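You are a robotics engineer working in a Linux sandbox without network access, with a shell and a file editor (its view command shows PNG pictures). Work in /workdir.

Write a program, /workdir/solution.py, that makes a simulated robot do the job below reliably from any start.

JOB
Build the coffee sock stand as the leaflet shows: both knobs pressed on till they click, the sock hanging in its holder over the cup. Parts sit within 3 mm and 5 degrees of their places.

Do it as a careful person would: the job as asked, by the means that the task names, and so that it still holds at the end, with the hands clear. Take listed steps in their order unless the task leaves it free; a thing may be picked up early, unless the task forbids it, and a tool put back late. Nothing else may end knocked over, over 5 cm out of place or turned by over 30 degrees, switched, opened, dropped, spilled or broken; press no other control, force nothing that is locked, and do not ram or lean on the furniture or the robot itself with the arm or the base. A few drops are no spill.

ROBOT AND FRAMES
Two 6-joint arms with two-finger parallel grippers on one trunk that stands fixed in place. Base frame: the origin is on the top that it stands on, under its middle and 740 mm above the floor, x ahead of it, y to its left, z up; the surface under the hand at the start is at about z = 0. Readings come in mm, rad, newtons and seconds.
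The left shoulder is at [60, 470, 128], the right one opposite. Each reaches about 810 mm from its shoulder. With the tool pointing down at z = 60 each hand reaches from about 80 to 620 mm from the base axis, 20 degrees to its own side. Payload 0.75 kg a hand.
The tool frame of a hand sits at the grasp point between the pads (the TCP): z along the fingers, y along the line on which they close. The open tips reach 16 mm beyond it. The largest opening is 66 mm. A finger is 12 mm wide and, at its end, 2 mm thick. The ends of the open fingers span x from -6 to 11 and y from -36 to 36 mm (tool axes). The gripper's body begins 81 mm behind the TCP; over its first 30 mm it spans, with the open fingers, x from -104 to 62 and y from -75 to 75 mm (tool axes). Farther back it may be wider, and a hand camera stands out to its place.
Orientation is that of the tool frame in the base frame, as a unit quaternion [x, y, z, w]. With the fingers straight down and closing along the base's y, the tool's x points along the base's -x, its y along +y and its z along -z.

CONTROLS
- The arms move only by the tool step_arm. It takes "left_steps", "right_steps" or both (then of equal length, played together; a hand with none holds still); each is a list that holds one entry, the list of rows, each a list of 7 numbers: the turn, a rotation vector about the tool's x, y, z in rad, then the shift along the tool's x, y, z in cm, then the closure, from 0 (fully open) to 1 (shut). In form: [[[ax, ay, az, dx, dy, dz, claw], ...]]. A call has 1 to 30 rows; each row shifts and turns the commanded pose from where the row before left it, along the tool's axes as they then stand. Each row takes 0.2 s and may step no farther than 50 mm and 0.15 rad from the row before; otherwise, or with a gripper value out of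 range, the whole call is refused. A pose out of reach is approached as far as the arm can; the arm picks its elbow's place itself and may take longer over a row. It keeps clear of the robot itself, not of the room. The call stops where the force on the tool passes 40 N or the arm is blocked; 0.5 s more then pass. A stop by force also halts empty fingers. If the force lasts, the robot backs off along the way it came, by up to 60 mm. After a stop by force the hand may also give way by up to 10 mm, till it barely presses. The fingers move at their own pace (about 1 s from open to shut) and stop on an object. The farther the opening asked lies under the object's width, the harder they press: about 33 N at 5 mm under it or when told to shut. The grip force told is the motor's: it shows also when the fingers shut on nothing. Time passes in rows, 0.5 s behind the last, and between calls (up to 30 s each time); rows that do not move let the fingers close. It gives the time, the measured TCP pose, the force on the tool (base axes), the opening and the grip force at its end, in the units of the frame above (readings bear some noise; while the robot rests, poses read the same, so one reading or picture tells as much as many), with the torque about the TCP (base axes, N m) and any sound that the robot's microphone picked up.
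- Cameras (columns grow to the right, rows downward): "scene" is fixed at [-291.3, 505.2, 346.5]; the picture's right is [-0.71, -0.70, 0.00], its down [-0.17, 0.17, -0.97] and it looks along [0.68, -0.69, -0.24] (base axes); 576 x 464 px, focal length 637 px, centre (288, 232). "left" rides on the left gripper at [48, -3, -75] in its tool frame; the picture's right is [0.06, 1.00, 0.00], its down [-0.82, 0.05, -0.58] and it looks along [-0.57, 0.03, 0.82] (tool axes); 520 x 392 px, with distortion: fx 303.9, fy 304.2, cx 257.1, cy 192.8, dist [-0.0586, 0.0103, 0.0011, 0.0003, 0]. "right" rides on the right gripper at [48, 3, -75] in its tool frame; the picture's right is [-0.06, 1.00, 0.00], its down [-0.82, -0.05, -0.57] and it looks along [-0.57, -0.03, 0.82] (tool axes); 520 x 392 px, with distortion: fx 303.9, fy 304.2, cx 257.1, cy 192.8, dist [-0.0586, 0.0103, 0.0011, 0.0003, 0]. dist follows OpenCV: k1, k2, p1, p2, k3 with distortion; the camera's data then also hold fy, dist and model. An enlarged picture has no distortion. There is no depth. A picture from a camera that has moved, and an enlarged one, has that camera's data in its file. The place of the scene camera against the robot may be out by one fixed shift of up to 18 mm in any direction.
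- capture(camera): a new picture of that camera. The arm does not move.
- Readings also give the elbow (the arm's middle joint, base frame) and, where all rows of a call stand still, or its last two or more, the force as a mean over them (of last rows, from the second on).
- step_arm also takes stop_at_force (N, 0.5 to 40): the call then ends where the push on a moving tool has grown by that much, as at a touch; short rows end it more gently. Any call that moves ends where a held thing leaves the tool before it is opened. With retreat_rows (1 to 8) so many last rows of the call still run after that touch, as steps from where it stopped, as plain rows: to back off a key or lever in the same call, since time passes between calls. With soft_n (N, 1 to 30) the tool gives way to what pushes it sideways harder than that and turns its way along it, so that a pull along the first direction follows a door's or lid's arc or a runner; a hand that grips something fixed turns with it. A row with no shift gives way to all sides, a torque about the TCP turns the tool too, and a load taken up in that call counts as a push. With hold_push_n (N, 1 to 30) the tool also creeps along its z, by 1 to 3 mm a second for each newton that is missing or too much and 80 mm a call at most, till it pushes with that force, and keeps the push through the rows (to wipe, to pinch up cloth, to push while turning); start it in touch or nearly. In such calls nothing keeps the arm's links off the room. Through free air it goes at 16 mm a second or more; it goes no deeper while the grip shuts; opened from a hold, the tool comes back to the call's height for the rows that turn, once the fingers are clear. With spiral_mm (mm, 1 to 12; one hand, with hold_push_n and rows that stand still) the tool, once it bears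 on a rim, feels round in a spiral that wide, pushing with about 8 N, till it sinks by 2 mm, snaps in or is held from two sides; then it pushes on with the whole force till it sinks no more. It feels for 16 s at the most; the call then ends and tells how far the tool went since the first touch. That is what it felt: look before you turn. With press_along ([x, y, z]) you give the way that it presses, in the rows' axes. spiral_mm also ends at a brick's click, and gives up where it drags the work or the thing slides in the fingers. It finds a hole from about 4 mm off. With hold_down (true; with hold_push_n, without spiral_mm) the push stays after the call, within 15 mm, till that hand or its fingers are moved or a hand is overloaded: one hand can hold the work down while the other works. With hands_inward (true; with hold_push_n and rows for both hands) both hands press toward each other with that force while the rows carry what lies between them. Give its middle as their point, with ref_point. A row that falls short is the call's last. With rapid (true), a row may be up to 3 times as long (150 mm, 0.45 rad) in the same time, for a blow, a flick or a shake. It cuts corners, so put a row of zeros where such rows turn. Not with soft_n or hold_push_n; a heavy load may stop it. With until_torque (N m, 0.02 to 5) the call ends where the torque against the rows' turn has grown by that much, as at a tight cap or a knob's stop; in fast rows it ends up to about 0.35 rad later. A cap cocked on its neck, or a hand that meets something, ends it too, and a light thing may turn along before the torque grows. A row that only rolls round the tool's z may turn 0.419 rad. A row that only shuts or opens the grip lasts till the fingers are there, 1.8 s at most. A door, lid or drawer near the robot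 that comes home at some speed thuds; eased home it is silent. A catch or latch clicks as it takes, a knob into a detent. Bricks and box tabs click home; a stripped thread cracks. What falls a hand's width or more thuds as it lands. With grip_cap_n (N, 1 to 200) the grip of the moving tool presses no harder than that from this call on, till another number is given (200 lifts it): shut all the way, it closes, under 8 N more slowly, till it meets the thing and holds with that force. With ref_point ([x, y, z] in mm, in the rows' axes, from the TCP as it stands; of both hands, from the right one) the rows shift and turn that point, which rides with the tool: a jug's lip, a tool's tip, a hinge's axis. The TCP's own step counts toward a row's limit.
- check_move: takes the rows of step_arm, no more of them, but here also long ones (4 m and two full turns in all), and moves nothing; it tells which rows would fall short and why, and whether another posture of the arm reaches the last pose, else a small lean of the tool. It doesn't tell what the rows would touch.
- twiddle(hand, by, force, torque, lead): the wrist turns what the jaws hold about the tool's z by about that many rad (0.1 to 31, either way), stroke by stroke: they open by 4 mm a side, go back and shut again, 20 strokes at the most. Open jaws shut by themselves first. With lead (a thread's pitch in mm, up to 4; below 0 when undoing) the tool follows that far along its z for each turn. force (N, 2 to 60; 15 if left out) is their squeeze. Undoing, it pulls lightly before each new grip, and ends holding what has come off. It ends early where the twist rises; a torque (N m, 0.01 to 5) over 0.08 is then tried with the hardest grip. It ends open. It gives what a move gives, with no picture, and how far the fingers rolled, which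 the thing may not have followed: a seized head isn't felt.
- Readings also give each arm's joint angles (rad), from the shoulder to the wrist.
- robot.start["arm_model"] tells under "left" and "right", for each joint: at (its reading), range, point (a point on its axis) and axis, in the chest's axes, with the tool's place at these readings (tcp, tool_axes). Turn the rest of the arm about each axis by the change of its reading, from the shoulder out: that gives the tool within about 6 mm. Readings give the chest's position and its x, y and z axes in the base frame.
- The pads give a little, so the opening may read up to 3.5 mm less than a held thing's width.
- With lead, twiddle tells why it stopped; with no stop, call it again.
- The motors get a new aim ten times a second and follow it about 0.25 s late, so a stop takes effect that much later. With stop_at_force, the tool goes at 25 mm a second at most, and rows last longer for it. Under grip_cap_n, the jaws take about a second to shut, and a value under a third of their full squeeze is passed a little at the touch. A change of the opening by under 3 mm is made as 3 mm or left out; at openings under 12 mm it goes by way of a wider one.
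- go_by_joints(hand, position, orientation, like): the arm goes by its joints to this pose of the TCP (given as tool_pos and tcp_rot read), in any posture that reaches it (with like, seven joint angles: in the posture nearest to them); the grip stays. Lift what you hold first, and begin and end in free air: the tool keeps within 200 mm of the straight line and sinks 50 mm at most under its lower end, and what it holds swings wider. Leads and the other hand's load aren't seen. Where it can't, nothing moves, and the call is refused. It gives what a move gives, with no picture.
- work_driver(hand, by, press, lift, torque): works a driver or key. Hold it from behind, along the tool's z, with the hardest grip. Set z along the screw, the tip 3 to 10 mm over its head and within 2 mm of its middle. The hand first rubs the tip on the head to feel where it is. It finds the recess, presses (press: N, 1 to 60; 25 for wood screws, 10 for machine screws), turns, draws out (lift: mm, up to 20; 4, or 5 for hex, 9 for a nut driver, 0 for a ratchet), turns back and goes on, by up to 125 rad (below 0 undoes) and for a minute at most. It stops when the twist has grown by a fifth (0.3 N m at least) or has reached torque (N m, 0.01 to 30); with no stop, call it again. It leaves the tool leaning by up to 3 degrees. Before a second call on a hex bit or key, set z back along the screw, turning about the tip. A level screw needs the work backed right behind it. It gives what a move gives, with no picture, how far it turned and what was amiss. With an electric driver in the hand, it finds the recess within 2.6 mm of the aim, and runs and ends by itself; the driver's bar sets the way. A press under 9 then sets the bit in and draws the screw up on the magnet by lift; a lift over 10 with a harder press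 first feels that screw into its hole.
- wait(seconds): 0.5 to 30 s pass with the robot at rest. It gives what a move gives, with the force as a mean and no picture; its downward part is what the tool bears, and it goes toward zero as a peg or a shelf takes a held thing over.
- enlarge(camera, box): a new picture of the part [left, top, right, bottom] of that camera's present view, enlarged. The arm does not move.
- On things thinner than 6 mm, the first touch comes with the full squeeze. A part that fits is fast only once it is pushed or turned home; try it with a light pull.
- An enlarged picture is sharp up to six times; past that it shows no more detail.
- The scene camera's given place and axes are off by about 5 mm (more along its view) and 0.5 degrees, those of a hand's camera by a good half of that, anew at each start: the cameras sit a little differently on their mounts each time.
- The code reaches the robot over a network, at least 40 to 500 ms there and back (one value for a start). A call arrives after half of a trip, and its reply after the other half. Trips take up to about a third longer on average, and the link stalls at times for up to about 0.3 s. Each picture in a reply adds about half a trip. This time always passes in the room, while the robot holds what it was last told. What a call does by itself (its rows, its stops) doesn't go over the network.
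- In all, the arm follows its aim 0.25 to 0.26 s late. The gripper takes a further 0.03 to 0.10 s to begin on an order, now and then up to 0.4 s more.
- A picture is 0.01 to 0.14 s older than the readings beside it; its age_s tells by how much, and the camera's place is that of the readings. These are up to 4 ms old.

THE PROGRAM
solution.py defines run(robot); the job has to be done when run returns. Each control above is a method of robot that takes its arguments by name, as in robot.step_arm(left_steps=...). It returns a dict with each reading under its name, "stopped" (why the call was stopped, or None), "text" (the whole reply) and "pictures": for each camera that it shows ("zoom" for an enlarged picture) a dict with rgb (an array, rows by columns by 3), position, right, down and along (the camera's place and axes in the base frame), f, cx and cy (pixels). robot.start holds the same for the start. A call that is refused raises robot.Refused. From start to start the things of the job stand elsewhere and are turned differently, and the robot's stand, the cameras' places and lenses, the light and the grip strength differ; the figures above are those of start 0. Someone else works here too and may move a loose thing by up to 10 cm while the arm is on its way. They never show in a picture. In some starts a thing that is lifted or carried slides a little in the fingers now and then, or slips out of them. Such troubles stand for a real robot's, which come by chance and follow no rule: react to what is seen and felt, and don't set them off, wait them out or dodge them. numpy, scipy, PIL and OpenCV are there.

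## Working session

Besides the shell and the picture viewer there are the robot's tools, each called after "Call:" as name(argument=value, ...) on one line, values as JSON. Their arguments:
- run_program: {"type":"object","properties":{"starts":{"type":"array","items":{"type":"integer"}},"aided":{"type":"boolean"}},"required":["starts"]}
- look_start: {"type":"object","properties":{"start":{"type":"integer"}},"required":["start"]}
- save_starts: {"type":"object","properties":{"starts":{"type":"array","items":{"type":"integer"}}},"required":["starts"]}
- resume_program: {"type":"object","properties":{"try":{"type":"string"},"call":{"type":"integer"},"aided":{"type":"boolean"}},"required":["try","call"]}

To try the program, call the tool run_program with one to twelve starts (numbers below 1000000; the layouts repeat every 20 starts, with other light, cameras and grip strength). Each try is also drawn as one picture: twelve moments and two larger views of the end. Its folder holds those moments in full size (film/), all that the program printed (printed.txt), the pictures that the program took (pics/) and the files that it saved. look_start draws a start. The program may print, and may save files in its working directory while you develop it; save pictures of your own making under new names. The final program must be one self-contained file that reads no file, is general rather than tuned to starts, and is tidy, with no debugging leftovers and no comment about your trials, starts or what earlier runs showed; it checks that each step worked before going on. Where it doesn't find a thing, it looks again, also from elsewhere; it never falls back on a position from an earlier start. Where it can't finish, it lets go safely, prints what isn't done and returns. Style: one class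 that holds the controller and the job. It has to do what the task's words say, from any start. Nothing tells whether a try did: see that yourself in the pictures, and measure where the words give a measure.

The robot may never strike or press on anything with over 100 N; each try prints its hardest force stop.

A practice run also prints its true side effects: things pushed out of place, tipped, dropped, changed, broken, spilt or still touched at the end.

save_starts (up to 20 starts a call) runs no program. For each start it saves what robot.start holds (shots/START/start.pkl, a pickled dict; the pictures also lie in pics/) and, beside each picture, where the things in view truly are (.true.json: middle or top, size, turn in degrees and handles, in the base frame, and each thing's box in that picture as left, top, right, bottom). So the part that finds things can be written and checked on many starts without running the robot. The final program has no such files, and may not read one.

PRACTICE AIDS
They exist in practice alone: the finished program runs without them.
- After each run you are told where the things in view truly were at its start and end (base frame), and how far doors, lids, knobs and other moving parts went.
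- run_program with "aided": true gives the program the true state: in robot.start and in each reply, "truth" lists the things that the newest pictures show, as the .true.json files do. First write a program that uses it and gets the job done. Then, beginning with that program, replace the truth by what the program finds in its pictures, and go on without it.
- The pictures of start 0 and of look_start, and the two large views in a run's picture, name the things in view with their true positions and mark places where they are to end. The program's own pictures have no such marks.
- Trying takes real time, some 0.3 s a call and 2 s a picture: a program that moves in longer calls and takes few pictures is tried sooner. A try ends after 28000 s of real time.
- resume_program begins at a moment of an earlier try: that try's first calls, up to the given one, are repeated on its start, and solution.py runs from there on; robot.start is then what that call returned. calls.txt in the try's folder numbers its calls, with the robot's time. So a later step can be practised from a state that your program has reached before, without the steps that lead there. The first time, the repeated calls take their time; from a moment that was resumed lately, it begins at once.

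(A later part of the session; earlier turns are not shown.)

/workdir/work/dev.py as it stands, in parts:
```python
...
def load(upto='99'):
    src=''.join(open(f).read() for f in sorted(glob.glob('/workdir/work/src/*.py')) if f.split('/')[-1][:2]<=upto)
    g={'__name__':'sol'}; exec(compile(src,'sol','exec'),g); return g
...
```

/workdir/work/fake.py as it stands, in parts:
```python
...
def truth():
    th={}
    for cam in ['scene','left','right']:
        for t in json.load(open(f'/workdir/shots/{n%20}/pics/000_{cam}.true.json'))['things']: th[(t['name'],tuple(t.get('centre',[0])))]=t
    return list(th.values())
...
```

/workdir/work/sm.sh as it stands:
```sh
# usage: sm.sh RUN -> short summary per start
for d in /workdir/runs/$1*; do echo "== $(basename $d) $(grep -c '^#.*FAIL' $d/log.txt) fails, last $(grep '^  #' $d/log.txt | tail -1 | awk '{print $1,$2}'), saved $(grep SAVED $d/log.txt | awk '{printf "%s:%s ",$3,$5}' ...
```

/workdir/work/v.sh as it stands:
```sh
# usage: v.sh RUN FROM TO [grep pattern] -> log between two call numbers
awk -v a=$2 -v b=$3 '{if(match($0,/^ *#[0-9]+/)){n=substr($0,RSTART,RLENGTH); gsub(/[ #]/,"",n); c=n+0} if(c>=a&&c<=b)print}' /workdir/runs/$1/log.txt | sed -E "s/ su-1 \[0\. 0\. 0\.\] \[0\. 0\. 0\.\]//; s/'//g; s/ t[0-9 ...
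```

View /tmp/a.png

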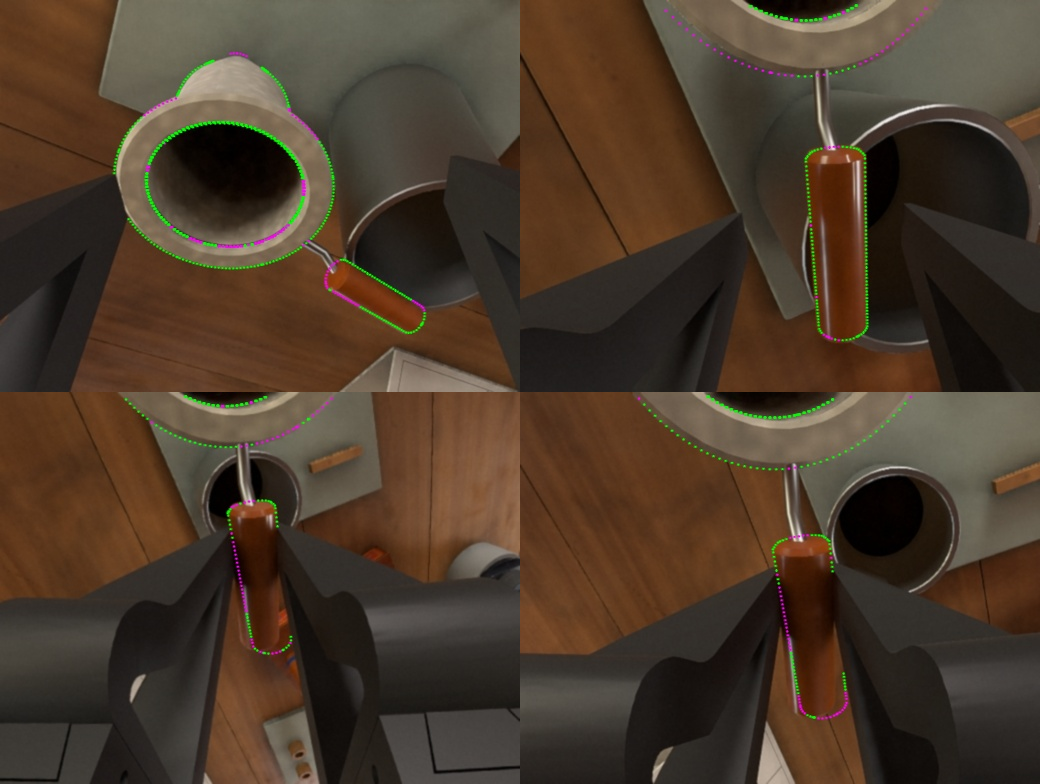

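```bash
cd /workdir/work; python ev.py 026; N=4 sh sm.sh 026 | cut -c1-200; for s in 103 104; do grep -n "left the tool" ../runs/026_start$s/log.txt | cut -c1-200; done
```

```text
start100 DONE   cup 2.6/-5/t0 sock 0.7/+1/t0 | sv 41 b:33+4 p1:51 p2:43 cup:42 h:49 k1:52 k2:56 s:53
start101 DONE   cup 1.9/-1/t0 sock 0.5/+0/t0 | sv 57 b:42+4 p1:47 p2:51 cup:44 h:66 k1:8+7+7+75 k2:87 s:45
start103 DONE   cup 2.3/+1/t0 sock 1.6/+1/t0 | sv 38 b:28+36+4 p1:95 p2:49 cup:20+42 h:61 k1:92 k2:57 s:46+12
start104 DONE   cup 1.3/+0/t0 sock 1.5/+1/t0 | sv 41 b:27+35+4 p1:53 p2:55 cup:42 h:72 k1:88 k2:62 s:48
start105 DONE   cup 2.3/-1/t0 sock 1.9/+1/t0 | sv 56 b:34+4 p1:70 p2:123 cup:44 h:101 k1:238+143+251+11+51 k2:65 s:48+12
start106 DONE   cup 1.7/+0/t0 sock 1.3/+1/t0 | sv 38 b:38+26+4 p1:174+181+44 p2:117 cup:44 h:86 k1:64 k2:8+54 s:47
start107 DONE   cup 2.2/+1/t0 sock 1.7/+2/t0 | sv 71 b:40+4 p1:64 p2:55 cup:44 h:68 k1:69 k2:60 s:54+12
start108 DONE   cup 2.3/+2/t0 sock 2.0/+1/t0 | sv 57 b:37+4 p1:58 p2:84 cup:49+12 h:83 k1:55 k2:104 s:61
start109 DONE   cup 2.4/+5/t0 sock 2.6/+0/t0 | sv 54 b:27+27+4 p1:54 p2:48 cup:43+12 h:51 k1:238+223+201+13+60 k2:251+185+173+50+230+12+56 s:42
start110 NOT    cup 1.9/+0/t0 sock 373.3/-37/t75 | sv 57 b:38+4 p1:77 p2:46 cup:43 h:68 k1:48 k2:83 s:27+85+71+74+72+71+72+70+72+70
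start111 DONE   cup 3.1/+1/t0 sock 1.3/+1/t0 | sv 47 b:34+4 p1:76 p2:113 cup:44+12 h:56+84+72+85+85+147 k1:60 k2:48 s:42
start112 DONE   cup 2.6/+0/t0 sock 2.0/+1/t0 | sv 39 b:39+4 p1:51 p2:115 cup:46 h:57 k1:59 k2:14+99 s:45+12
== 026_start100 7 fails, last #424 t585, saved 0:41 0:74 1:78 2:129 3:172 4:214 5:263 6:315 7:371 
== 026_start101 14 fails, last #540 t722, saved 0:57 0:99 1:103 2:150 3:201 4:245 5:311 5:319 5:326 5:333 6:408 7:495 
TROUBLE no way to take the knob to its place install
TROUBLE no way to take the knob to its place install
TROUBLE no way to take the knob to its place install
== 026_start103 16 fails, last #579 t754, saved 0:38 0:66 0:102 1:106 2:201 3:250 3:270 4:312 5:373 6:465 7:522 7:568 
  #60 t82 r 20 glide [290.1 -84.6  58.2] lag [0 0 0 0 0 0] F [2 3 2] w 0.0   STOP stopped in row 10 (right hand): the held thing left the tool; the commanded pose is now 
TROUBLE the right arm was stopped: stopped in row 10 (right hand): the held thing left the tool set_base>glide>steer>send>send
  #265 t335 l 3 settle [279.7 158.3  66.7] lag [0 0 0 0 0 0] F [-1  0 -4] w 20.0 [('stops so far', '1, the hardest at 42 N')]  STOP stopped in row 3 (left hand): the forc
TROUBLE the left arm was stopped: stopped in row 3 (left hand): the force on the tool passed its limit at 42 N (the readings are from after the stop) install>take>settle>
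== 026_start104 14 fails, last #527 t737, saved 0:41 0:68 0:103 1:107 2:160 3:215 4:257 5:329 6:417 7:479 
  #62 t103 r 33 glide [244.4 -22.6  54.7] lag [0 0 0 0 0 0] F [-1 -1 -1] w 0.0   STOP stopped in row 26 (right hand): the held thing left the tool; the commanded pose is 
TROUBLE the right arm was stopped: stopped in row 26 (right hand): the held thing left the tool set_base>glide>steer>send>send
== 026_start105 21 fails, last #1250 t1507, saved 0:56 0:90 1:94 2:164 3:287 4:331 5:432 5:670 5:813 5:1064 5:1075 6:1126 7:1191 7:1239 
TROUBLE the knob does not go into its place install>seat_load
  #809 t968 l 3 relax [302.7 -26.8 235.9] lag [0 0 0 0 0 0] F [ 2 -5  6] w 23.1 [('stops so far', '1, the hardest at 40 N')]  STOP stopped in row 1 (left hand): the force
TROUBLE the left arm was stopped: stopped in row 1 (left hand): the force on the tool passed its limit at 40 N (the readings are from after the stop) install>seat_load>pr
TROUBLE the knob does not go into its place install>seat_load
== 026_start106 8 fails, last #925 t1074, saved 0:38 0:76 0:102 1:106 1:280 1:461 2:505 3:622 4:666 5:752 6:816 6:824 7:878 
TROUBLE the post does not go into its place install>seat_load
TROUBLE the post does not go into its place install>seat_load
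TROUBLE no way to take the knob to its place install
== 026_start107 16 fails, last #540 t792, saved 0:71 0:111 1:115 2:179 3:234 4:278 5:346 6:415 7:475 7:529 
== 026_start108 5 fails, last #604 t787, saved 0:57 0:94 1:98 2:156 3:240 3:289 4:301 5:384 6:439 7:543 
== 026_start109 6 fails, last #2054 t2625, saved 0:54 0:81 0:108 1:112 2:166 3:214 3:257 4:269 5:320 5:558 5:781 5:982 5:995 6:1055 6:1306 6:1491 6:1664 6:1714 6:1944 6:1956 7:2012 
TROUBLE the knob does not go into its place install>seat_load
TROUBLE the knob does not go into its place install>seat_load
  #809 t1064 l 3 press [310.8 -45.9 236. ] lag [0 0 0 0 0 0] F [  6 -12  11] w 22.9 [('stops so far', '1, the hardest at 40 N')]  STOP stopped in row 3 (left hand): the f
  #834 t1094 l 3 press [310.7 -45.5 235.8] lag [0 0 0 0 0 0] F [  6 -12  12] w 22.9 [('stops so far', '2, the hardest at 40 N')]  STOP stopped in row 3 (left hand): the f
== 026_start110 108 fails, last #1148 t1906, saved 0:57 0:95 1:99 2:176 3:222 4:265 5:333 6:381 7:464 7:491 7:576 7:647 7:721 7:793 7:864 7:936 7:1006 7:1078 
TROUBLE not found: sock install>locate>find
TROUBLE not found: sock install>locate>find
TROUBLE not found: sock install>locate>find
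TROUBLE not found: sock install>locate>find
== 026_start111 66 fails, last #1009 t1667, saved 0:47 0:81 1:85 2:161 3:274 3:318 4:330 4:386 4:470 4:542 4:627 4:712 5:859 6:919 7:967 
TROUBLE the holder is not seen well install>locate
TROUBLE the holder is not seen well install>locate
TROUBLE the holder is not seen well install>locate
TROUBLE the holder is not seen well install>locate
== 026_start112 8 fails, last #579 t840, saved 0:39 0:78 1:82 2:133 3:248 4:294 5:351 6:410 6:424 7:523 7:568 
TROUBLE the knob is no longer where it was install>take
67:  #60 t82 r 20 glide [290.1 -84.6  58.2] lag [0 0 0 0 0 0] F [2 3 2] w 0.0   STOP stopped in row 10 (right hand): the held thing left the tool; the commanded pose is now the measured one
68:TROUBLE the right arm was stopped: stopped in row 10 (right hand): the held thing left the tool set_base>glide>steer>send>send
69:  #62 t103 r 33 glide [244.4 -22.6  54.7] lag [0 0 0 0 0 0] F [-1 -1 -1] w 0.0   STOP stopped in row 26 (right hand): the held thing left the tool; the commanded pose is now the measured one
70:TROUBLE the right arm was stopped: stopped in row 26 (right hand): the held thing left the tool set_base>glide>steer>send>send
```

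```bash
cd /workdir/work; W=170 sh v.sh 026_start103 46 61; echo; W=170 sh v.sh 026_start104 50 63; echo;  W=170 sh v.sh 026_start103 254 266; grep -il "slip\|slid" ../runs/*/printed.txt ../runs/*/calls.txt | head; grep -l "left the tool" ../runs/*/log.txt
```

```text
 #47 r 12 travel [374.4 -96.9 105.8] lag [-3 11 -4 -2 0 8] F [-7 -8 -2] w 28.1 
#48 R base ok s0.90 n284 sl8 su1 [-0.2 -0.1 -0. ] [-0.5 0.1 -1.5] -> (368.5 -63.8 -0.2) y156.9 t0.1 T(370 -61 18 157 0)
 #49 r 4 glide [376.5 -97.1 65.1] lag [-1 13 10 -6 -5 9] F [1 1 3] w 28.1 
#50 R base ok s0.87 n226 sl5 su0 [0.2 0. -0.1] [-0.1 0.1 -0.5] -> (368.3 -64.0 -0.3) y156.9 t0.1 T(370 -61 18 157 0)
 #51 r 2 settle [375.3 -98. 60.1] lag [-1 13 9 -1 -3 4] F [1 1 3] w 28.1 
 #52 r 4 glide [375.2 -98.1 47.8] lag [4 13 7 -8 0 2] F [1 0 4] w 28.1 
 #53 r 2 settle [375.1 -98.2 46.8] lag [4 12 11 -2 -6 2] F [1 0 6] w 27.8 
 #54 r 7 set_width [375. -97.7 46.7] lag [4 13 9 -4 -2 2] F [3 4 11] w 8.1 
 #55 r 3 relax [375. -97.7 46.7] lag [2 9 5 -3 -2 2] F [-4 -5 7] w 8.1 
 #56 r 2 glide [373.9 -98.9 47.8] lag [2 -15 -8 -3 2 -1] F [-3 -4 -6] w 8.1 
#57 R base ok s0.82 n206 sl10 su0 [-0.2 0.2 -0.1] [-0.2 -0.5 -0.2] -> (366.9 -65.9 0.4) y156.6 t0.7 T(369 -62 19 157 1)
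 #58 r 9 glide [289.6 -96.3 47.4] lag [16 -31 13 8 -6 -11] F [8 7 -2] w 7.0 
#59 R base ok s0.80 n185 sl14 su6 [1.7 0.5 6.9] [-0.1 0.8 0.8] -> (283.6 -62.9 0.6) y162.3 t0.5 T(286 -61 18 163 0)
 #60 r 20 glide [290.1 -84.6 58.2] lag [0 0 0 0 0 0] F [2 3 2] w 0.0 STOP stopped in row 10 (right hand): the held thing left the tool
TROUBLE the right arm was stopped: stopped in row 10 (right hand): the held thing left the tool set_base>glide>steer>send>send
 #61 l 3 relax [218.1 312. 333. ] lag [-5 1 0 -1 3 -4] F [-2 1 -2] w 66.1 

 #50 r 10 travel [232.5 -55.1 105.7] lag [0 15 -18 9 6 -9] F [-3 -8 0] w 27.9 
#51 R base ok s0.88 n213 sl8 su4 [0.3 -1. -0.1] [0. 0.9 -0.3] -> (264.9 -48.4 -0.1) y90.0 t0.0 T(270 -47 18 -89 0)
 #52 r 4 glide [233.1 -54.7 65.4] lag [3 13 4 5 -8 0] F [0 -1 3] w 27.9 
#53 R base ok s0.90 n240 sl5 su2 [0.1 0.6 -0. ] [-0.2 -0.4 0.1] -> (264.7 -48.5 -0.1) y89.9 t0.1 T(270 -47 18 -89 0)
 #54 r 2 settle [230.3 -54.2 58.7] lag [0 11 0 12 0 -1] F [1 2 2] w 27.9 
 #55 r 2 settle [230.5 -55.6 60.1] lag [0 11 -11 5 4 0] F [-3 -7 -1] w 27.9 
 #56 r 4 glide [231.4 -53.3 50. ] lag [-5 10 6 15 -6 -14] F [1 1 3] w 27.9 
 #57 r 2 settle [230.8 -54.7 47.3] lag [-5 10 9 15 -10 -12] F [0 3 8] w 28.1 
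 #58 r 7 set_width [230.5 -54.8 46.4] lag [-4 11 4 11 -3 -5] F [-1 0 14] w 8.0 
 #59 r 3 relax [230.8 -54.9 46.4] lag [-2 9 4 5 -3 -4] F [-2 -1 8] w 8.0 
 #60 r 2 glide [230.9 -55.7 46.9] lag [-2 -16 -10 7 10 -3] F [-1 -2 -7] w 8.0 
#61 R base ok s0.76 n159 sl10 su1 [0.3 -0. 0.1] [-0.3 0.1 -1.2] -> (264.2 -49.6 -0.6) y90.2 t0.2 T(269 -48 18 -89 0)
 #62 r 33 glide [244.4 -22.6 54.7] lag [0 0 0 0 0 0] F [-1 -1 -1] w 0.0 STOP stopped in row 26 (right hand): the held thing left the tool
TROUBLE the right arm was stopped: stopped in row 26 (right hand): the held thing left the tool set_base>glide>steer>send>send
 #63 l 3 relax [218.5 311.3 331.5] lag [-5 2 -5 3 3 -6] F [-1 1 0] w 65.9 

#254 L cup ok s0.72 n331 sl18 su0 [-0. -0.2 -0.2] [-2.1 -1.7 -0.7] -> (287.0 131.1 9.8) y-125.2 t0.1 T(278 119 39 -124 0)
MISFIT cup {beside: 197.5, over: -19.6, lean: 0.1, spin: 71.9} [50.3 190.9 -19.6]
PLAN cup left cost 1.8 az -165 dip 48 [-0.7 -0.9 1.4 -0.6 1.5 2.4] az -93 dip 48 [-1.2 -1. 1.5 -0.7 0.5 1. ] 1.0s
 #255 l 7 set_width [245.2 187.5 162.3] lag [-4 -6 15 -7 -1 4] F [-2 3 -1] w 20.0 
 #257 l 29 travel [323.7 166.3 117.8] lag [-1 -9 20 -5 -3 8] F [-7 4 -1] w 20.0 
#258 L cup ok s0.86 n254 sl9 su1 [-0.4 0.3 0.5] [-1. -1.3 0.6] -> (286.7 130.9 9.8) y-124.9 t0.1 T(278 119 39 -124 0)
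 #259 l 4 glide [299.2 163.5 85.8] lag [-10 -29 31 -5 -9 3] F [8 -4 3] w 20.0 
#260 L cup ok s0.85 n181 sl5 su3 [-0.3 0.1 -0. ] [-2.1 -1.2 0.1] -> (286.0 130.5 9.9) y-124.9 t0.2 T(276 118 39 -124 0)
 #261 l 2 settle [295.8 161.5 85.8] lag [-13 -27 32 0 -11 -2] F [6 -2 3] w 19.7 
 #262 l 5 glide [282.8 157.1 78.9] lag [-9 -6 31 0 -12 7] F [4 -2 6] w 20.0 
 #263 l 3 settle [283.1 157.1 78.3] lag [-13 11 36 8 -22 -4] F [6 1 20] w 19.4 
 #264 l 3 settle [282.6 156.3 78.2] lag [-15 27 41 19 -32 -9] F [5 2 30] w 19.1 
 #265 l 3 settle [279.7 158.3 66.7] lag [0 0 0 0 0 0] F [-1 0 -4] w 20.0 STOP stopped in row 3 (left hand): the force on the tool passed its limit at 42 N (the readings a
TROUBLE the left arm was stopped: stopped in row 3 (left hand): the force on the tool passed its limit at 42 N (the readings are from after the stop) install>take>settle>
 #266 l 3 relax [279.6 158.4 67.5] lag [0 2 0 0 -1 0] F [0 0 -4] w 20.0 
../runs/012_start0/log.txt
../runs/024_start22/log.txt
../runs/026_start103/log.txt
../runs/026_start104/log.txt
```

```bash
cd /workdir/work; cat > tr.py <<'E'
"""python tr.py RUN name : truth history"""
import pickle,sys
T=pickle.load(open('/workdir/runs/%s/truth.pkl'%sys.argv[1],'rb'))
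for name in sys.argv[2:]:
    last=None; out=[]
    for n,t in T:
        k=sorted((tuple(round(v) for v in x['centre']),round(x['yaw']),round(x['tilt'])) for x in t if name in x['name'] and 'centre' in x)
        if k and (last is None or any(e not in last for e in k)): out.append('%d:%s'%(n,' '.join('%s %d %d'%e for e in k).replace(', ',' '))); last=k
    print(name,' | '.join(out[:40]))
E
for s in 103 105 109 110; do echo $s; python tr.py 026_start$s "post board" "sock board"; done; python tr.py 026_start103 cup | cut -c1-600
```

```text
103
post board 1:(341 186 15) -95 0 | 264:(341 186 15) -94 0
sock board 1:(350 -300 55) -90 0 | 538:(348 -301 55) -90 0
105
post board 1:(340 190 15) -90 0 | 1074:(341 186 15) -90 0
sock board 1:(352 -301 55) -89 0
109
post board 1:(340 190 15) -90 0 | 127:(340 189 15) -90 0 | 994:(335 193 15) -91 0 | 995:(335 194 15) -91 0 | 1955:(341 193 15) -91 0
sock board 1:(360 -303 55) -80 0
110
post board 1:(290 240 15) -90 0
sock board 1:(276 -286 55) -87 0 | 477:(274 -286 55) -87 0
cup 1:(278 119 39) -124 0 | 259:(276 118 39) -124 0 | 261:(272 116 39) -124 0 | 262:(267 113 39) -122 0 | 264:(267 112 39) -122 0 | 265:(279 123 39) -120 0 | 283:(280 125 39) -115 0 | 285:(281 124 80) -115 1 | 288:(253 -66 94) -49 1 | 294:(255 -73 80) -49 1 | 297:(252 -74 75) -52 3 | 299:(253 -72 67) -51 2 | 300:(253 -72 62) -51 2 | 301:(252 -72 60) -51 2 | 302:(252 -72 60) -52 2 | 304:(252 -72 60) -51 2 | 305:(252 -73 59) -52 0
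```

```bash
cd /workdir/runs/026_start103; python -c "
import cv2,numpy as np
a=[cv2.imread(f) for f in ['m258_l_cup.jpg','m260_l_cup.jpg']]
cv2.imwrite('/tmp/a.png',cv2.resize(np.hstack(a),None,fx=1.4,fy=1.4))"
```

```text
(no output)
```

View /tmp/a.png

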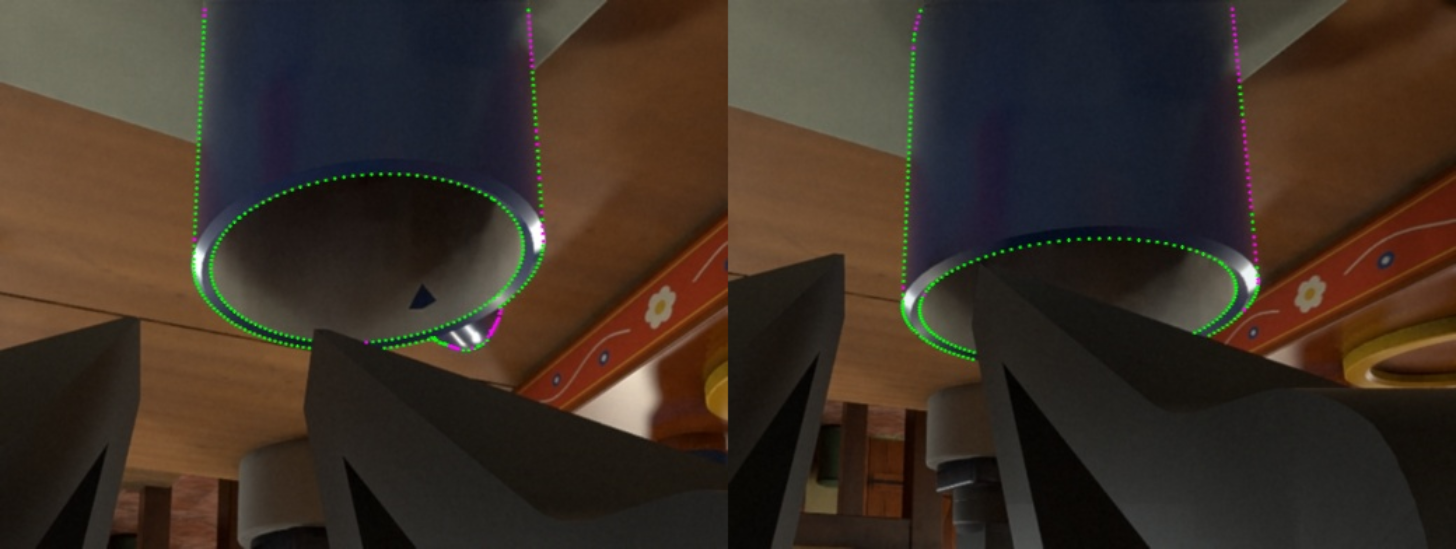

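```bash
cd /workdir/work; for d in ../runs/026_start*; do s=$(basename $d); grep -h "PLAN cup" $d/log.txt | cut -c1-110; python tr.py $s cup | cut -c1-170; done
```

```text
PLAN cup left cost 1.5 az -106 dip 48 [-0.7 -1.1  1.8 -1.   0.8  1.8] az -53 dip 48 [-1.3 -0.9  1.4  0.6  0.5 
cup 1:(276 79 39) -95 0 | 145:(276 80 39) -95 0 | 186:(276 82 39) -103 1 | 187:(276 82 39) -102 1 | 188:(273 84 69) -103 2 | 189:(275 81 75) -102 2 | 191:(275 81 76) -102
PLAN cup left cost 2.1 az -130 dip 55 [-0.8 -1.4  2.1 -0.8  0.9  2. ] az -87 dip 55 [-1.2 -1.   1.5 -0.3  0.5 
cup 1:(193 141 39) -90 0 | 216:(195 141 40) -88 1 | 218:(195 142 72) -88 1 | 221:(252 -60 91) -46 1 | 227:(255 -61 79) -46 0 | 230:(255 -61 70) -47 1 | 231:(255 -62 71) -
PLAN cup left cost 1.8 az -165 dip 48 [-0.7 -0.9  1.4 -0.6  1.5  2.4] az -93 dip 48 [-1.2 -1.   1.5 -0.7  0.5 
PLAN cup left cost 1.8 az -160 dip 48 [-0.6 -0.9  1.5 -0.6  1.5  2.3] az -93 dip 48 [-1.2 -1.   1.5 -0.7  0.5 
cup 1:(278 119 39) -124 0 | 259:(276 118 39) -124 0 | 261:(272 116 39) -124 0 | 262:(267 113 39) -122 0 | 264:(267 112 39) -122 0 | 265:(279 123 39) -120 0 | 283:(280 125
PLAN cup left cost 2.5 az -95 dip 55 [-0.9 -1.4  2.1 -0.9  0.6  1.5] az -86 dip 55 [-1.2 -1.   1.5 -0.3  0.5  
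cup 1:(273 126 39) -54 0 | 229:(275 126 41) -52 2 | 230:(274 125 41) -53 2 | 231:(274 126 69) -53 1 | 232:(275 125 76) -53 2 | 235:(261 -65 94) -44 0 | 236:(261 -66 94) -
PLAN cup left cost 2.3 az -100 dip 55 [-0.6 -1.2  1.9 -0.8  0.8  1.7] az -54 dip 55 [-1.3 -1.   1.5  0.4  0.5 
cup 1:(295 146 39) -90 0 | 302:(296 146 39) -90 1 | 304:(295 146 68) -90 1 | 305:(296 146 75) -90 0 | 308:(252 -62 95) -45 1 | 309:(252 -63 95) -45 1 | 314:(252 -65 80) -
PLAN cup left cost 2.1 az -100 dip 55 [-0.7 -1.3  2.  -0.8  0.7  1.7] az -56 dip 55 [-1.2 -1.   1.5  0.3  0.5 
cup 1:(253 139 39) -90 0 | 636:(255 138 39) -90 1 | 637:(257 139 40) -90 1 | 638:(252 142 69) -90 1 | 639:(257 141 75) -90 1 | 641:(257 140 75) -90 1 | 642:(251 -68 98) -
PLAN cup left cost 2.0 az -118 dip 55 [-0.7 -1.1  1.8 -0.7  1.   1.9] az -61 dip 55 [-1.2 -1.   1.5  0.2  0.5 
cup 1:(272 138 39) -108 0 | 248:(273 140 39) -113 1 | 250:(270 143 66) -113 2 | 251:(272 141 74) -113 1 | 254:(255 -69 100) -53 2 | 260:(252 -70 76) -53 0 | 263:(254 -70 
PLAN cup left cost 3.3 az 95 dip 55 [-1.2 -0.8  1.3  0.2  1.7 -2.9] az -49 dip 55 [-1.3 -1.   1.5  0.4  0.6 -0
cup 1:(262 168 39) 105 0 | 250:(262 170 39) 104 0 | 252:(263 174 39) 105 0 | 253:(263 173 39) 105 0 | 254:(266 169 40) 93 2 | 256:(266 171 67) 93 2 | 257:(266 170 75) 94 
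PLAN cup left cost 2.0 az -99 dip 55 [-0.6 -1.2  1.9 -0.8  0.8  1.7] az -56 dip 55 [-1.3 -1.   1.4  0.3  0.6 -
cup 1:(295 146 39) -90 0 | 229:(295 147 39) -92 1 | 230:(294 146 39) -92 1 | 231:(293 149 70) -92 2 | 234:(252 -81 94) -46 0 | 240:(251 -82 79) -46 1 | 243:(250 -83 72) -
PLAN cup left cost 2.3 az -130 dip 55 [-0.6 -1.4  2.1 -0.7  1.1  2.1] az -88 dip 55 [-1.2 -1.1  1.6 -0.4  0.5 
cup 1:(245 196 39) -90 0 | 236:(246 199 39) -85 0 | 238:(247 200 72) -86 0 | 239:(247 200 73) -85 0 | 241:(255 -30 91) -45 1 | 247:(257 -33 79) -45 1 | 250:(258 -34 73) -
PLAN cup left cost 1.9 az -98 dip 48 [-0.8 -1.1  1.8 -1.   0.7  1.7] az -56 dip 48 [-1.3 -0.9  1.3  0.5  0.5 -
cup 1:(277 63 39) -88 0 | 288:(279 64 39) -94 0 | 290:(278 63 69) -94 1 | 291:(278 64 74) -94 0 | 294:(254 -118 99) -51 1 | 300:(251 -117 78) -51 0 | 303:(251 -118 73) -4
PLAN cup left cost 2.2 az -99 dip 55 [-0.6 -1.3  1.9 -0.8  0.8  1.7] az -57 dip 55 [-1.3 -0.9  1.4  0.3  0.6 -
cup 1:(295 146 39) -90 0 | 262:(295 147 40) -94 2 | 263:(295 147 40) -93 2 | 264:(295 149 69) -93 2 | 265:(297 146 76) -93 1 | 268:(266 -85 93) -47 1 | 274:(265 -88 79) -
```

```bash
cd /workdir/work; W=140 sh v.sh 026_start100 186 214 "cup|base|sink|set_w"; echo;  W=140 sh v.sh 026_start109 245 269 "cup|base|sink|set_w"; echo; W=150 sh v.sh 026_start101 311 345 "knob|PLAN"; grep -h "knob ok" ../runs/026_start101/log.txt | head -3 | cut -c1-150
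```

```text
 #186 l 7 set_width [305.2 89.6 68.1] lag [0 14 -8 -2 -4 0] F [-2 3 3] w 5.5 
#190 L cup ok s0.70 n149 sl10 su3 [0.4 1. -0. ] [1.7 2.2 0.6] -> (278.4 95.5 46.2) y-98.6 t1.2 T(275 81 75 -102 2)
#193 L cup ok s0.69 n143 sl3 su1 [-0. -0. -0.] [-0.2 0.6 0.1] -> (239.6 -104.0 64.6) y-43.9 t0.7 T(253 -113 94 -46 1)
#196 R base ok s0.88 n285 sl7 su2 [-0.4 0. 0.1] [0.1 -0.9 0.3] -> (240.5 -103.8 -0.8) y21.9 t0.6 T(239 -101 18 -157 0)
#197 L base ok s0.75 n21 sl7 su1 [0. 0.5 0. ] [-0.9 -0.3 -1. ] -> (240.4 -103.8 -0.9) y21.9 t0.6 T(239 -101 18 -157 0)
#199 L base ok s0.91 n41 sl5 su5 [1. 0.3 0.6] [-1.8 0.2 1.1] -> (240.2 -103.8 -0.7) y22.0 t0.5 T(239 -101 18 -157 0)
#199 L cup ok s0.71 n125 sl3 su0 [-0.1 -0. -0. ] [-0. 0. 0.] -> (240.7 -105.3 47.5) y-43.0 t0.4 T(253 -114 77 -45 1)
#200 R base ok s0.89 n269 sl3 su2 [-0.3 0.2 0.1] [-0.1 -0.4 0.2] -> (240.2 -103.8 -0.7) y22.0 t0.5 T(239 -101 18 -157 0)
#200 R cup ok s0.79 n225 sl4 su3 [-0.4 0.3 -2. ] [0. 1.5 -0.4] -> (240.2 -104.9 47.9) y-44.9 t0.5 T(253 -114 77 -45 1)
#201 R cup ok s0.78 n223 sl3 su1 [-0.2 0.2 -0.1] [0.4 0.7 -0.6] -> (240.2 -104.8 47.9) y-45.0 t0.6 T(253 -114 77 -45 1)
MISFIT cup {beside: 1.1, over: 18.5, lean: 0.6, spin: 2.0} [0.3 -1.1 18.5]
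 #202 l 4 sink [259.6 -87.3 100.8] lag [9 12 -3 -25 0 20] F [0 -3 4] w 5.5 
 #203 l 4 sink [260.1 -85.9 94.7] lag [7 13 -3 -17 -4 8] F [-1 0 2] w 5.5 
 #204 l 4 sink [260. -85.5 88.3] lag [7 12 -3 -18 -4 16] F [-2 6 2] w 5.5 
#205 R cup ok s0.70 n191 sl5 su1 [-0.1 0.1 -0.4] [0.3 -0.1 0.6] -> (240.4 -101.1 30.6) y-45.0 t1.1 T(253 -112 59 -45 1)
MISFIT cup {beside: 2.6, over: 1.3, lean: 1.1, spin: 2.1} [0.5 2.6 1.3]
MISFIT cup {beside: 2.6, over: 1.3, lean: 1.1, spin: 2.1} [0.5 2.6 1.3]
MISFIT cup {beside: 2.6, over: 1.3, lean: 1.1, spin: 2.1} [0.5 2.6 1.3]
 #207 l 7 set_width [260.6 -86.7 89.9] lag [4 9 -3 -22 1 22] F [0 -4 1] w 20.4 
#209 R base ok s0.75 n217 sl2 su2 [-0.3 0.2 0.1] [-0.2 -0.7 0.5] -> (240.0 -103.9 -0.6) y22.1 t0.5 T(239 -101 18 -157 0)
#210 R cup ok s0.74 n227 sl8 su3 [0.1 0.8 -1.9] [-1.8 1.4 1.4] -> (238.6 -102.6 30.6) y-44.8 t0.7 T(251 -112 59 -47 0)
MISFIT cup {beside: 2.3, over: 1.3, lean: 0.7, spin: 1.9} [-1.7 1.5 1.3]

 #245 l 4 sink [258.3 -53.4 93.5] lag [0 10 -2 -16 -6 10] F [0 3 1] w 4.8 
 #246 l 4 sink [257.1 -53.7 90.7] lag [1 15 -4 -11 -2 3] F [-1 1 2] w 4.8 
 #247 l 4 sink [257.9 -53.3 89.1] lag [0 16 -4 -14 -2 6] F [0 -1 4] w 4.8 
#248 R cup ok s0.83 n204 sl5 su0 [-0.3 0. 0.2] [-0.1 -0.4 0.2] -> (237.0 -68.8 29.8) y-46.0 t1.0 T(248 -82 60 -48 1)
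MISFIT cup {beside: 2.2, over: 0.7, lean: 1.0, spin: 0.4} [-2. 0.9 0.7]
MISFIT cup {beside: 2.2, over: 0.7, lean: 1.0, spin: 0.4} [-2. 0.9 0.7]
MISFIT cup {beside: 2.2, over: 0.7, lean: 1.0, spin: 0.4} [-2. 0.9 0.7]
 #250 l 7 set_width [258.3 -52.6 88.9] lag [0 9 -4 -7 -6 6] F [-2 6 0] w 19.6 
#252 R base ok s0.75 n210 sl2 su4 [-0.3 0.3 0.2] [-0.2 -0.6 0.6] -> (239.2 -70.0 -0.9) y-161.3 t0.5 T(238 -69 18 -162 0)
#253 R cup ok s0.73 n219 sl8 su8 [0. 0.8 8.2] [-1.6 1.2 1.4] -> (237.9 -68.8 30.4) y-38.4 t0.7 T(252 -79 59 -42 0)
MISFIT cup {beside: 2.0, over: 1.3, lean: 0.7, spin: 7.9} [-1.5 1.3 1.3]
#260 R cup ok s0.79 n389 sl9 su23 [-0. -0.7 -3.1] [1.5 1.5 -0.3] -> (238.4 -68.5 30.1) y-40.1 t0.3 T(252 -79 59 -42 0)
MISFIT cup {beside: 1.9, over: 1.1, lean: 0.3, spin: 6.3} [-0.9 1.7 1.1]
#263 R base ok s0.79 n241 sl7 su2 [0.1 0.1 0.5] [0. 0.8 1.1] -> (239.4 -70.4 -0.9) y-161.4 t0.5 T(238 -69 18 -162 0)
#263 R cup ok s0.85 n280 sl5 su1 [0.1 -0.5 -1.2] [0.8 1.3 -0.5] -> (238.9 -67.8 30.0) y-41.3 t0.4 T(252 -79 59 -42 0)
 #266 l 7 set_width [217.6 311. 333.1] lag [-7 5 -2 2 3 -2] F [2 -2 2] w 65.9 
#269 L base ok s0.66 n215 sl7 su9 [1. 0.2 0.2] [0.2 0.3 -0.7] -> (239.3 -70.5 -0.7) y-161.3 t0.4 T(238 -69 18 -162 0)
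#269 L cup FAIL s0.75 n174 sl4 su36 [-0. -0.1 -3.7] [0.3 -0.2 -1. ] -> (238.9 -67.8 30.1) y-41.3 t0.4 T(252 -79 59 -42 0)
#269 L cup ok s0.58 n173 sl19 su1 [-0. -0.1 -3.8] [0.3 -0.2 -1. ] -> (239.0 -67.6 29.6) y-45.1 t0.5 T(252 -79 59 -42 0)
MISFIT cup {beside: 2.9, over: 0.3, lean: 0.5, spin: 1.3} [-0.1 2.9 0.3]

#315 L knob ok s0.66 n67 sl12 su22 [-5.2 2.7 -2.4] [5. -6.9 0.1] -> (171.3 246.4 -3.6) y-12.1 t4.6 T(173 249 24 -90 0)
PLAN knob none 0.3s
TROUBLE no way to take the knob to its place install
#322 L knob ok s0.84 n90 sl8 su30 [4.2 -3.3 -0.4] [-1.4 3.7 11.9] -> (170.5 247.3 0.9) y-19.9 t3.3 T(173 249 24 -90 0)
PLAN knob none 0.3s
TROUBLE no way to take the knob to its place install
#329 L knob ok s0.90 n95 sl8 su13 [2.9 -2. -0.4] [-0.6 1.5 5.9] -> (170.4 247.4 2.5) y-21.8 t2.6 T(173 249 24 -90 0)
PLAN knob none 0.3s
TROUBLE no way to take the knob to its place install
#336 L knob ok s0.90 n96 sl7 su9 [2.4 -1.5 -0.3] [-0.4 1. 5.1] -> (170.4 247.5 3.5) y-22.6 t2.1 T(173 249 24 -90 0)
#337 L knob ok s0.89 n91 sl17 su1 [0.2 -0.2 -0. ] [-0.6 3.1 -2.1] -> (169.5 251.1 9.7) y-22.6 t0.1 T(173 249 24 -90 0)
PLAN knob left cost 5.6 az 172 dip 60 [-0.8 -1.2 2. -0.4 1.2 2.6] az -72 dip 60 [-1.1 -1. 1. -0.1 1.1 0.2] 1.0s
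#341 L knob ok s0.88 n92 sl8 su1 [-0.3 0.1 -0. ] [-2.4 -1. 0. ] -> (169.2 250.9 9.8) y-22.6 t0.1 T(173 249 24 -90 0)
#343 L knob ok s0.89 n89 sl4 su1 [-0.1 0.1 -0. ] [-1.4 0.3 -0.4] -> (169.0 251.0 9.8) y-22.6 t0.1 T(173 249 24 -90 0)
#18 L knob ok s0.69 n52 sl123 su33 [-6.2  6.7 -0.1] [ -1.3 -10.7 -17.8] -> (169.1 247.5 -6.2) y-9.3 t3.0 T(173 249 24 -90 0)
#19 L knob ok s0.86 n79 sl122 su12 [-4.7 -2.  -0.2] [ 5.7 -4.9 -9.7] -> (230.8 250.4 -1.9) y-0.4 t2.0 T(231 249 24 -90 0)
#315 L knob ok s0.66 n67 sl12 su22 [-5.2  2.7 -2.4] [ 5.  -6.9  0.1] -> (171.3 246.4 -3.6) y-12.1 t4.6 T(173 249 24 -90 0)
```

```bash
cd /workdir/work; for r in 012_start0 024_start22; do grep -B6 -A2 "left the tool" ../runs/$r/log.txt | cut -c1-170 | head -24; echo; done; ls ../runs | sed 's/_start/ /' | awk '{a[$1]=a[$1]" "$2} END{for(k in a) print k,a[k]}' | sort | tr '\n' ';'; echo; for d in ../runs/026_start*; do echo $(basename $d) $(grep -E "^#.*FAIL s0\.[5-9].* su[0-9]{2,}" $d/log.txt | awk '{print $1,$2,$3,$8}' | tr '\n' ';' | cut -c1-260); done
```

```text
  #37 t56 r 3 rows [ 299.9 -113.2   48.3] lag [-2  9  5  3 -3  5] F [-0.5  3.6  9.8] w 8.4 33.3   
#38 MEAS right base ok sup 0.70 n 152 slack 7.0 sur 6 off [ 0.1 -1.   0. ] [0.6 0.  0.6] -> (334.0 -109.5 0.5) yaw -91.9 tilt 0.5 [([335.0, -108.0, 18.0], -92.0, 0)] 0.4s
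  #39 t58 r 2 rows [ 298.5 -113.9   50.2] lag [ -2 -10  -6   2   1  12] F [-1.6 -2.3 -4.9] w 8.2 32.5   
#40 MEAS right base ok sup 0.74 n 159 slack 10.0 sur 1 off [ 1.3  0.  -2.9] [ 0.1 -1.2 -0.6] -> (332.6 -112.1 1.8) yaw -94.8 tilt 0.6 [([334.0, -111.0, 19.0], -94.0, 1)] 
  #41 t61 r 9 rows [ 211.6 -103.6   47.9] lag [  7 -22   6  22  -1  -8] F [ 6.4  4.6 -2.1] w 8.2 33.2   
#42 MEAS right base FAIL sup 0.41 n 160 slack 10.0 sur -1 off [0. 0. 0.] [0. 0. 0.] -> (246.3 -103.1 -0.2) yaw -96.8 tilt 1.0 [([248.0, -102.0, 18.0], -97.0, 0)] 0.4s
  #43 t68 r 39 rows [226.7 -68.4  55.2] lag [0 0 0 0 0 0] F [-0.1 -0.5 -0.6] w 0.0 22.4   STOP stopped in row 29 (right hand): the held thing left the tool; the commanded
#44 MEAS right base ok sup 0.77 n 131 slack 10.0 sur 11 off [-0.3  0.4 18.4] [ 3.8 -1.7 -7.5] -> (240.4 -102.4 -0.2) yaw -152.2 tilt 0.4 [([242.0, -100.0, 18.0], -152.0, 
  #45 t70 r 2 rows [226.5 -68.9  52.8] lag [ 0 15  1  0 -2  0] F [ 0.8 -1.5  3.3] w 0.0 22.8   

#501 R sock ok s0.90 n508 sl5 su1 [0.2 0.  0.1] [-0.   0.8  0.2] -> (415.0 -184.4 109.6) y-85.3 t1.0 T(417 -221 71 -85 0)
  #502 t732 r 3 settle [ 407.7 -256.4  147.1] lag [  6  17   9 -22  -9  27] F [0 1 4] w 35.6   
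  #503 t733 r 5 glide [ 413.7 -252.4  127.9] lag [  4  22 -16 -17   4  14] F [-5 -3  0] w 35.6   
  #504 t734 r 3 settle [ 417.1 -252.1  128.8] lag [  3  19 -12 -14  -3  13] F [-5 -2 -1] w 35.6   
  #505 t737 r 7 set_width [ 417.5 -252.8  128.8] lag [  5  19 -12 -14  -3  13] F [-5 -3  0] w 13.0   
  #506 t738 r 3 relax [ 417.  -252.1  128.6] lag [  5   9  -5 -22  -3  18] F [-1  0  0] w 13.0   
  #507 t741 r 17 glide [ 414.7 -253.1  201.2] lag [0 0 0 0 0 0] F [1 0 2] w 0.0   STOP stopped in row 10 (right hand): the held thing left the tool; the commanded pose is
TROUBLE RuntimeError: the right arm was stopped: stopped in row 10 (right hand): the held thing left the tool; the commanded pose is now the measured one ['install', 'tak
  #508 t742 l 3 relax [222.5 306.9 328.4] lag [ 5 -1 -5 -1  3  3] F [0 0 1] w 44.4   
  #509 t744 r 3 relax [ 414.7 -253.1  201.2] lag [0 0 0 0 0 0] F [2 0 2] w 0.0   

002  1;003  10;004  0;005  0;006  10 19 4 8;007  16 4 7;008  0 5;009  0;010  0;011  0 8;012  0 8;013  8;014  8;015  3;016  1 12 17 5;017  8;018  8;019  8;020  8;021  20 21 22 23 30 33;022  20 21 30 33;023  41 42 43 50 53 55 57 59;024  20 21 22 30;025  0;026  100 101 103 104 105 106 107 108 109 110 111 112;
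026_start100 #253 L holder su96;
026_start101 #302 L holder su59;#403 R holder su48;
026_start103 #274 L cup su71;#364 L holder su114;#394 L knob su39;#402 R knob su55;#487 L knob su77;#493 L knob su50;
026_start104 #298 L holder su164;#301 R holder su64;#305 R holder su66;#320 L holder su96;#360 R holder su39;#445 R knob su40;
026_start105 #18 L knob su41;#19 L knob su141;#185 L post su57;#366 L holder su128;#369 R holder su73;#374 R holder su84;#427 L post su106;#427 L post su96;#1067 L knob su114;#1251 L sock su39;
026_start106 #134 R base su36;#336 R base su35;#703 L holder su363;#782 R knob su41;#916 L sock su36;
026_start107 #337 L holder su39;#375 R knob su37;
026_start108 #504 R knob su57;
026_start109 #269 L cup su36;#384 R knob su36;#2039 L holder su104;#2049 L holder su59;
026_start110 #324 L holder su74;#480 R sock su65;#502 R sock su234;#506 R sock su45;#580 R sock su36;#1082 R sock su35;
026_start111 #324 R base su64;#335 R holder su156;#355 R holder su267;#355 R holder su72;#362 R holder su521;#362 R holder su120;#382 R holder su128;#406 R holder su127;#426 R holder su270;#426 R holder su71;#446 R holder su285;#446 R holder su69;#466 R holder su143;#491 R
026_start112 #243 R base su40;
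```

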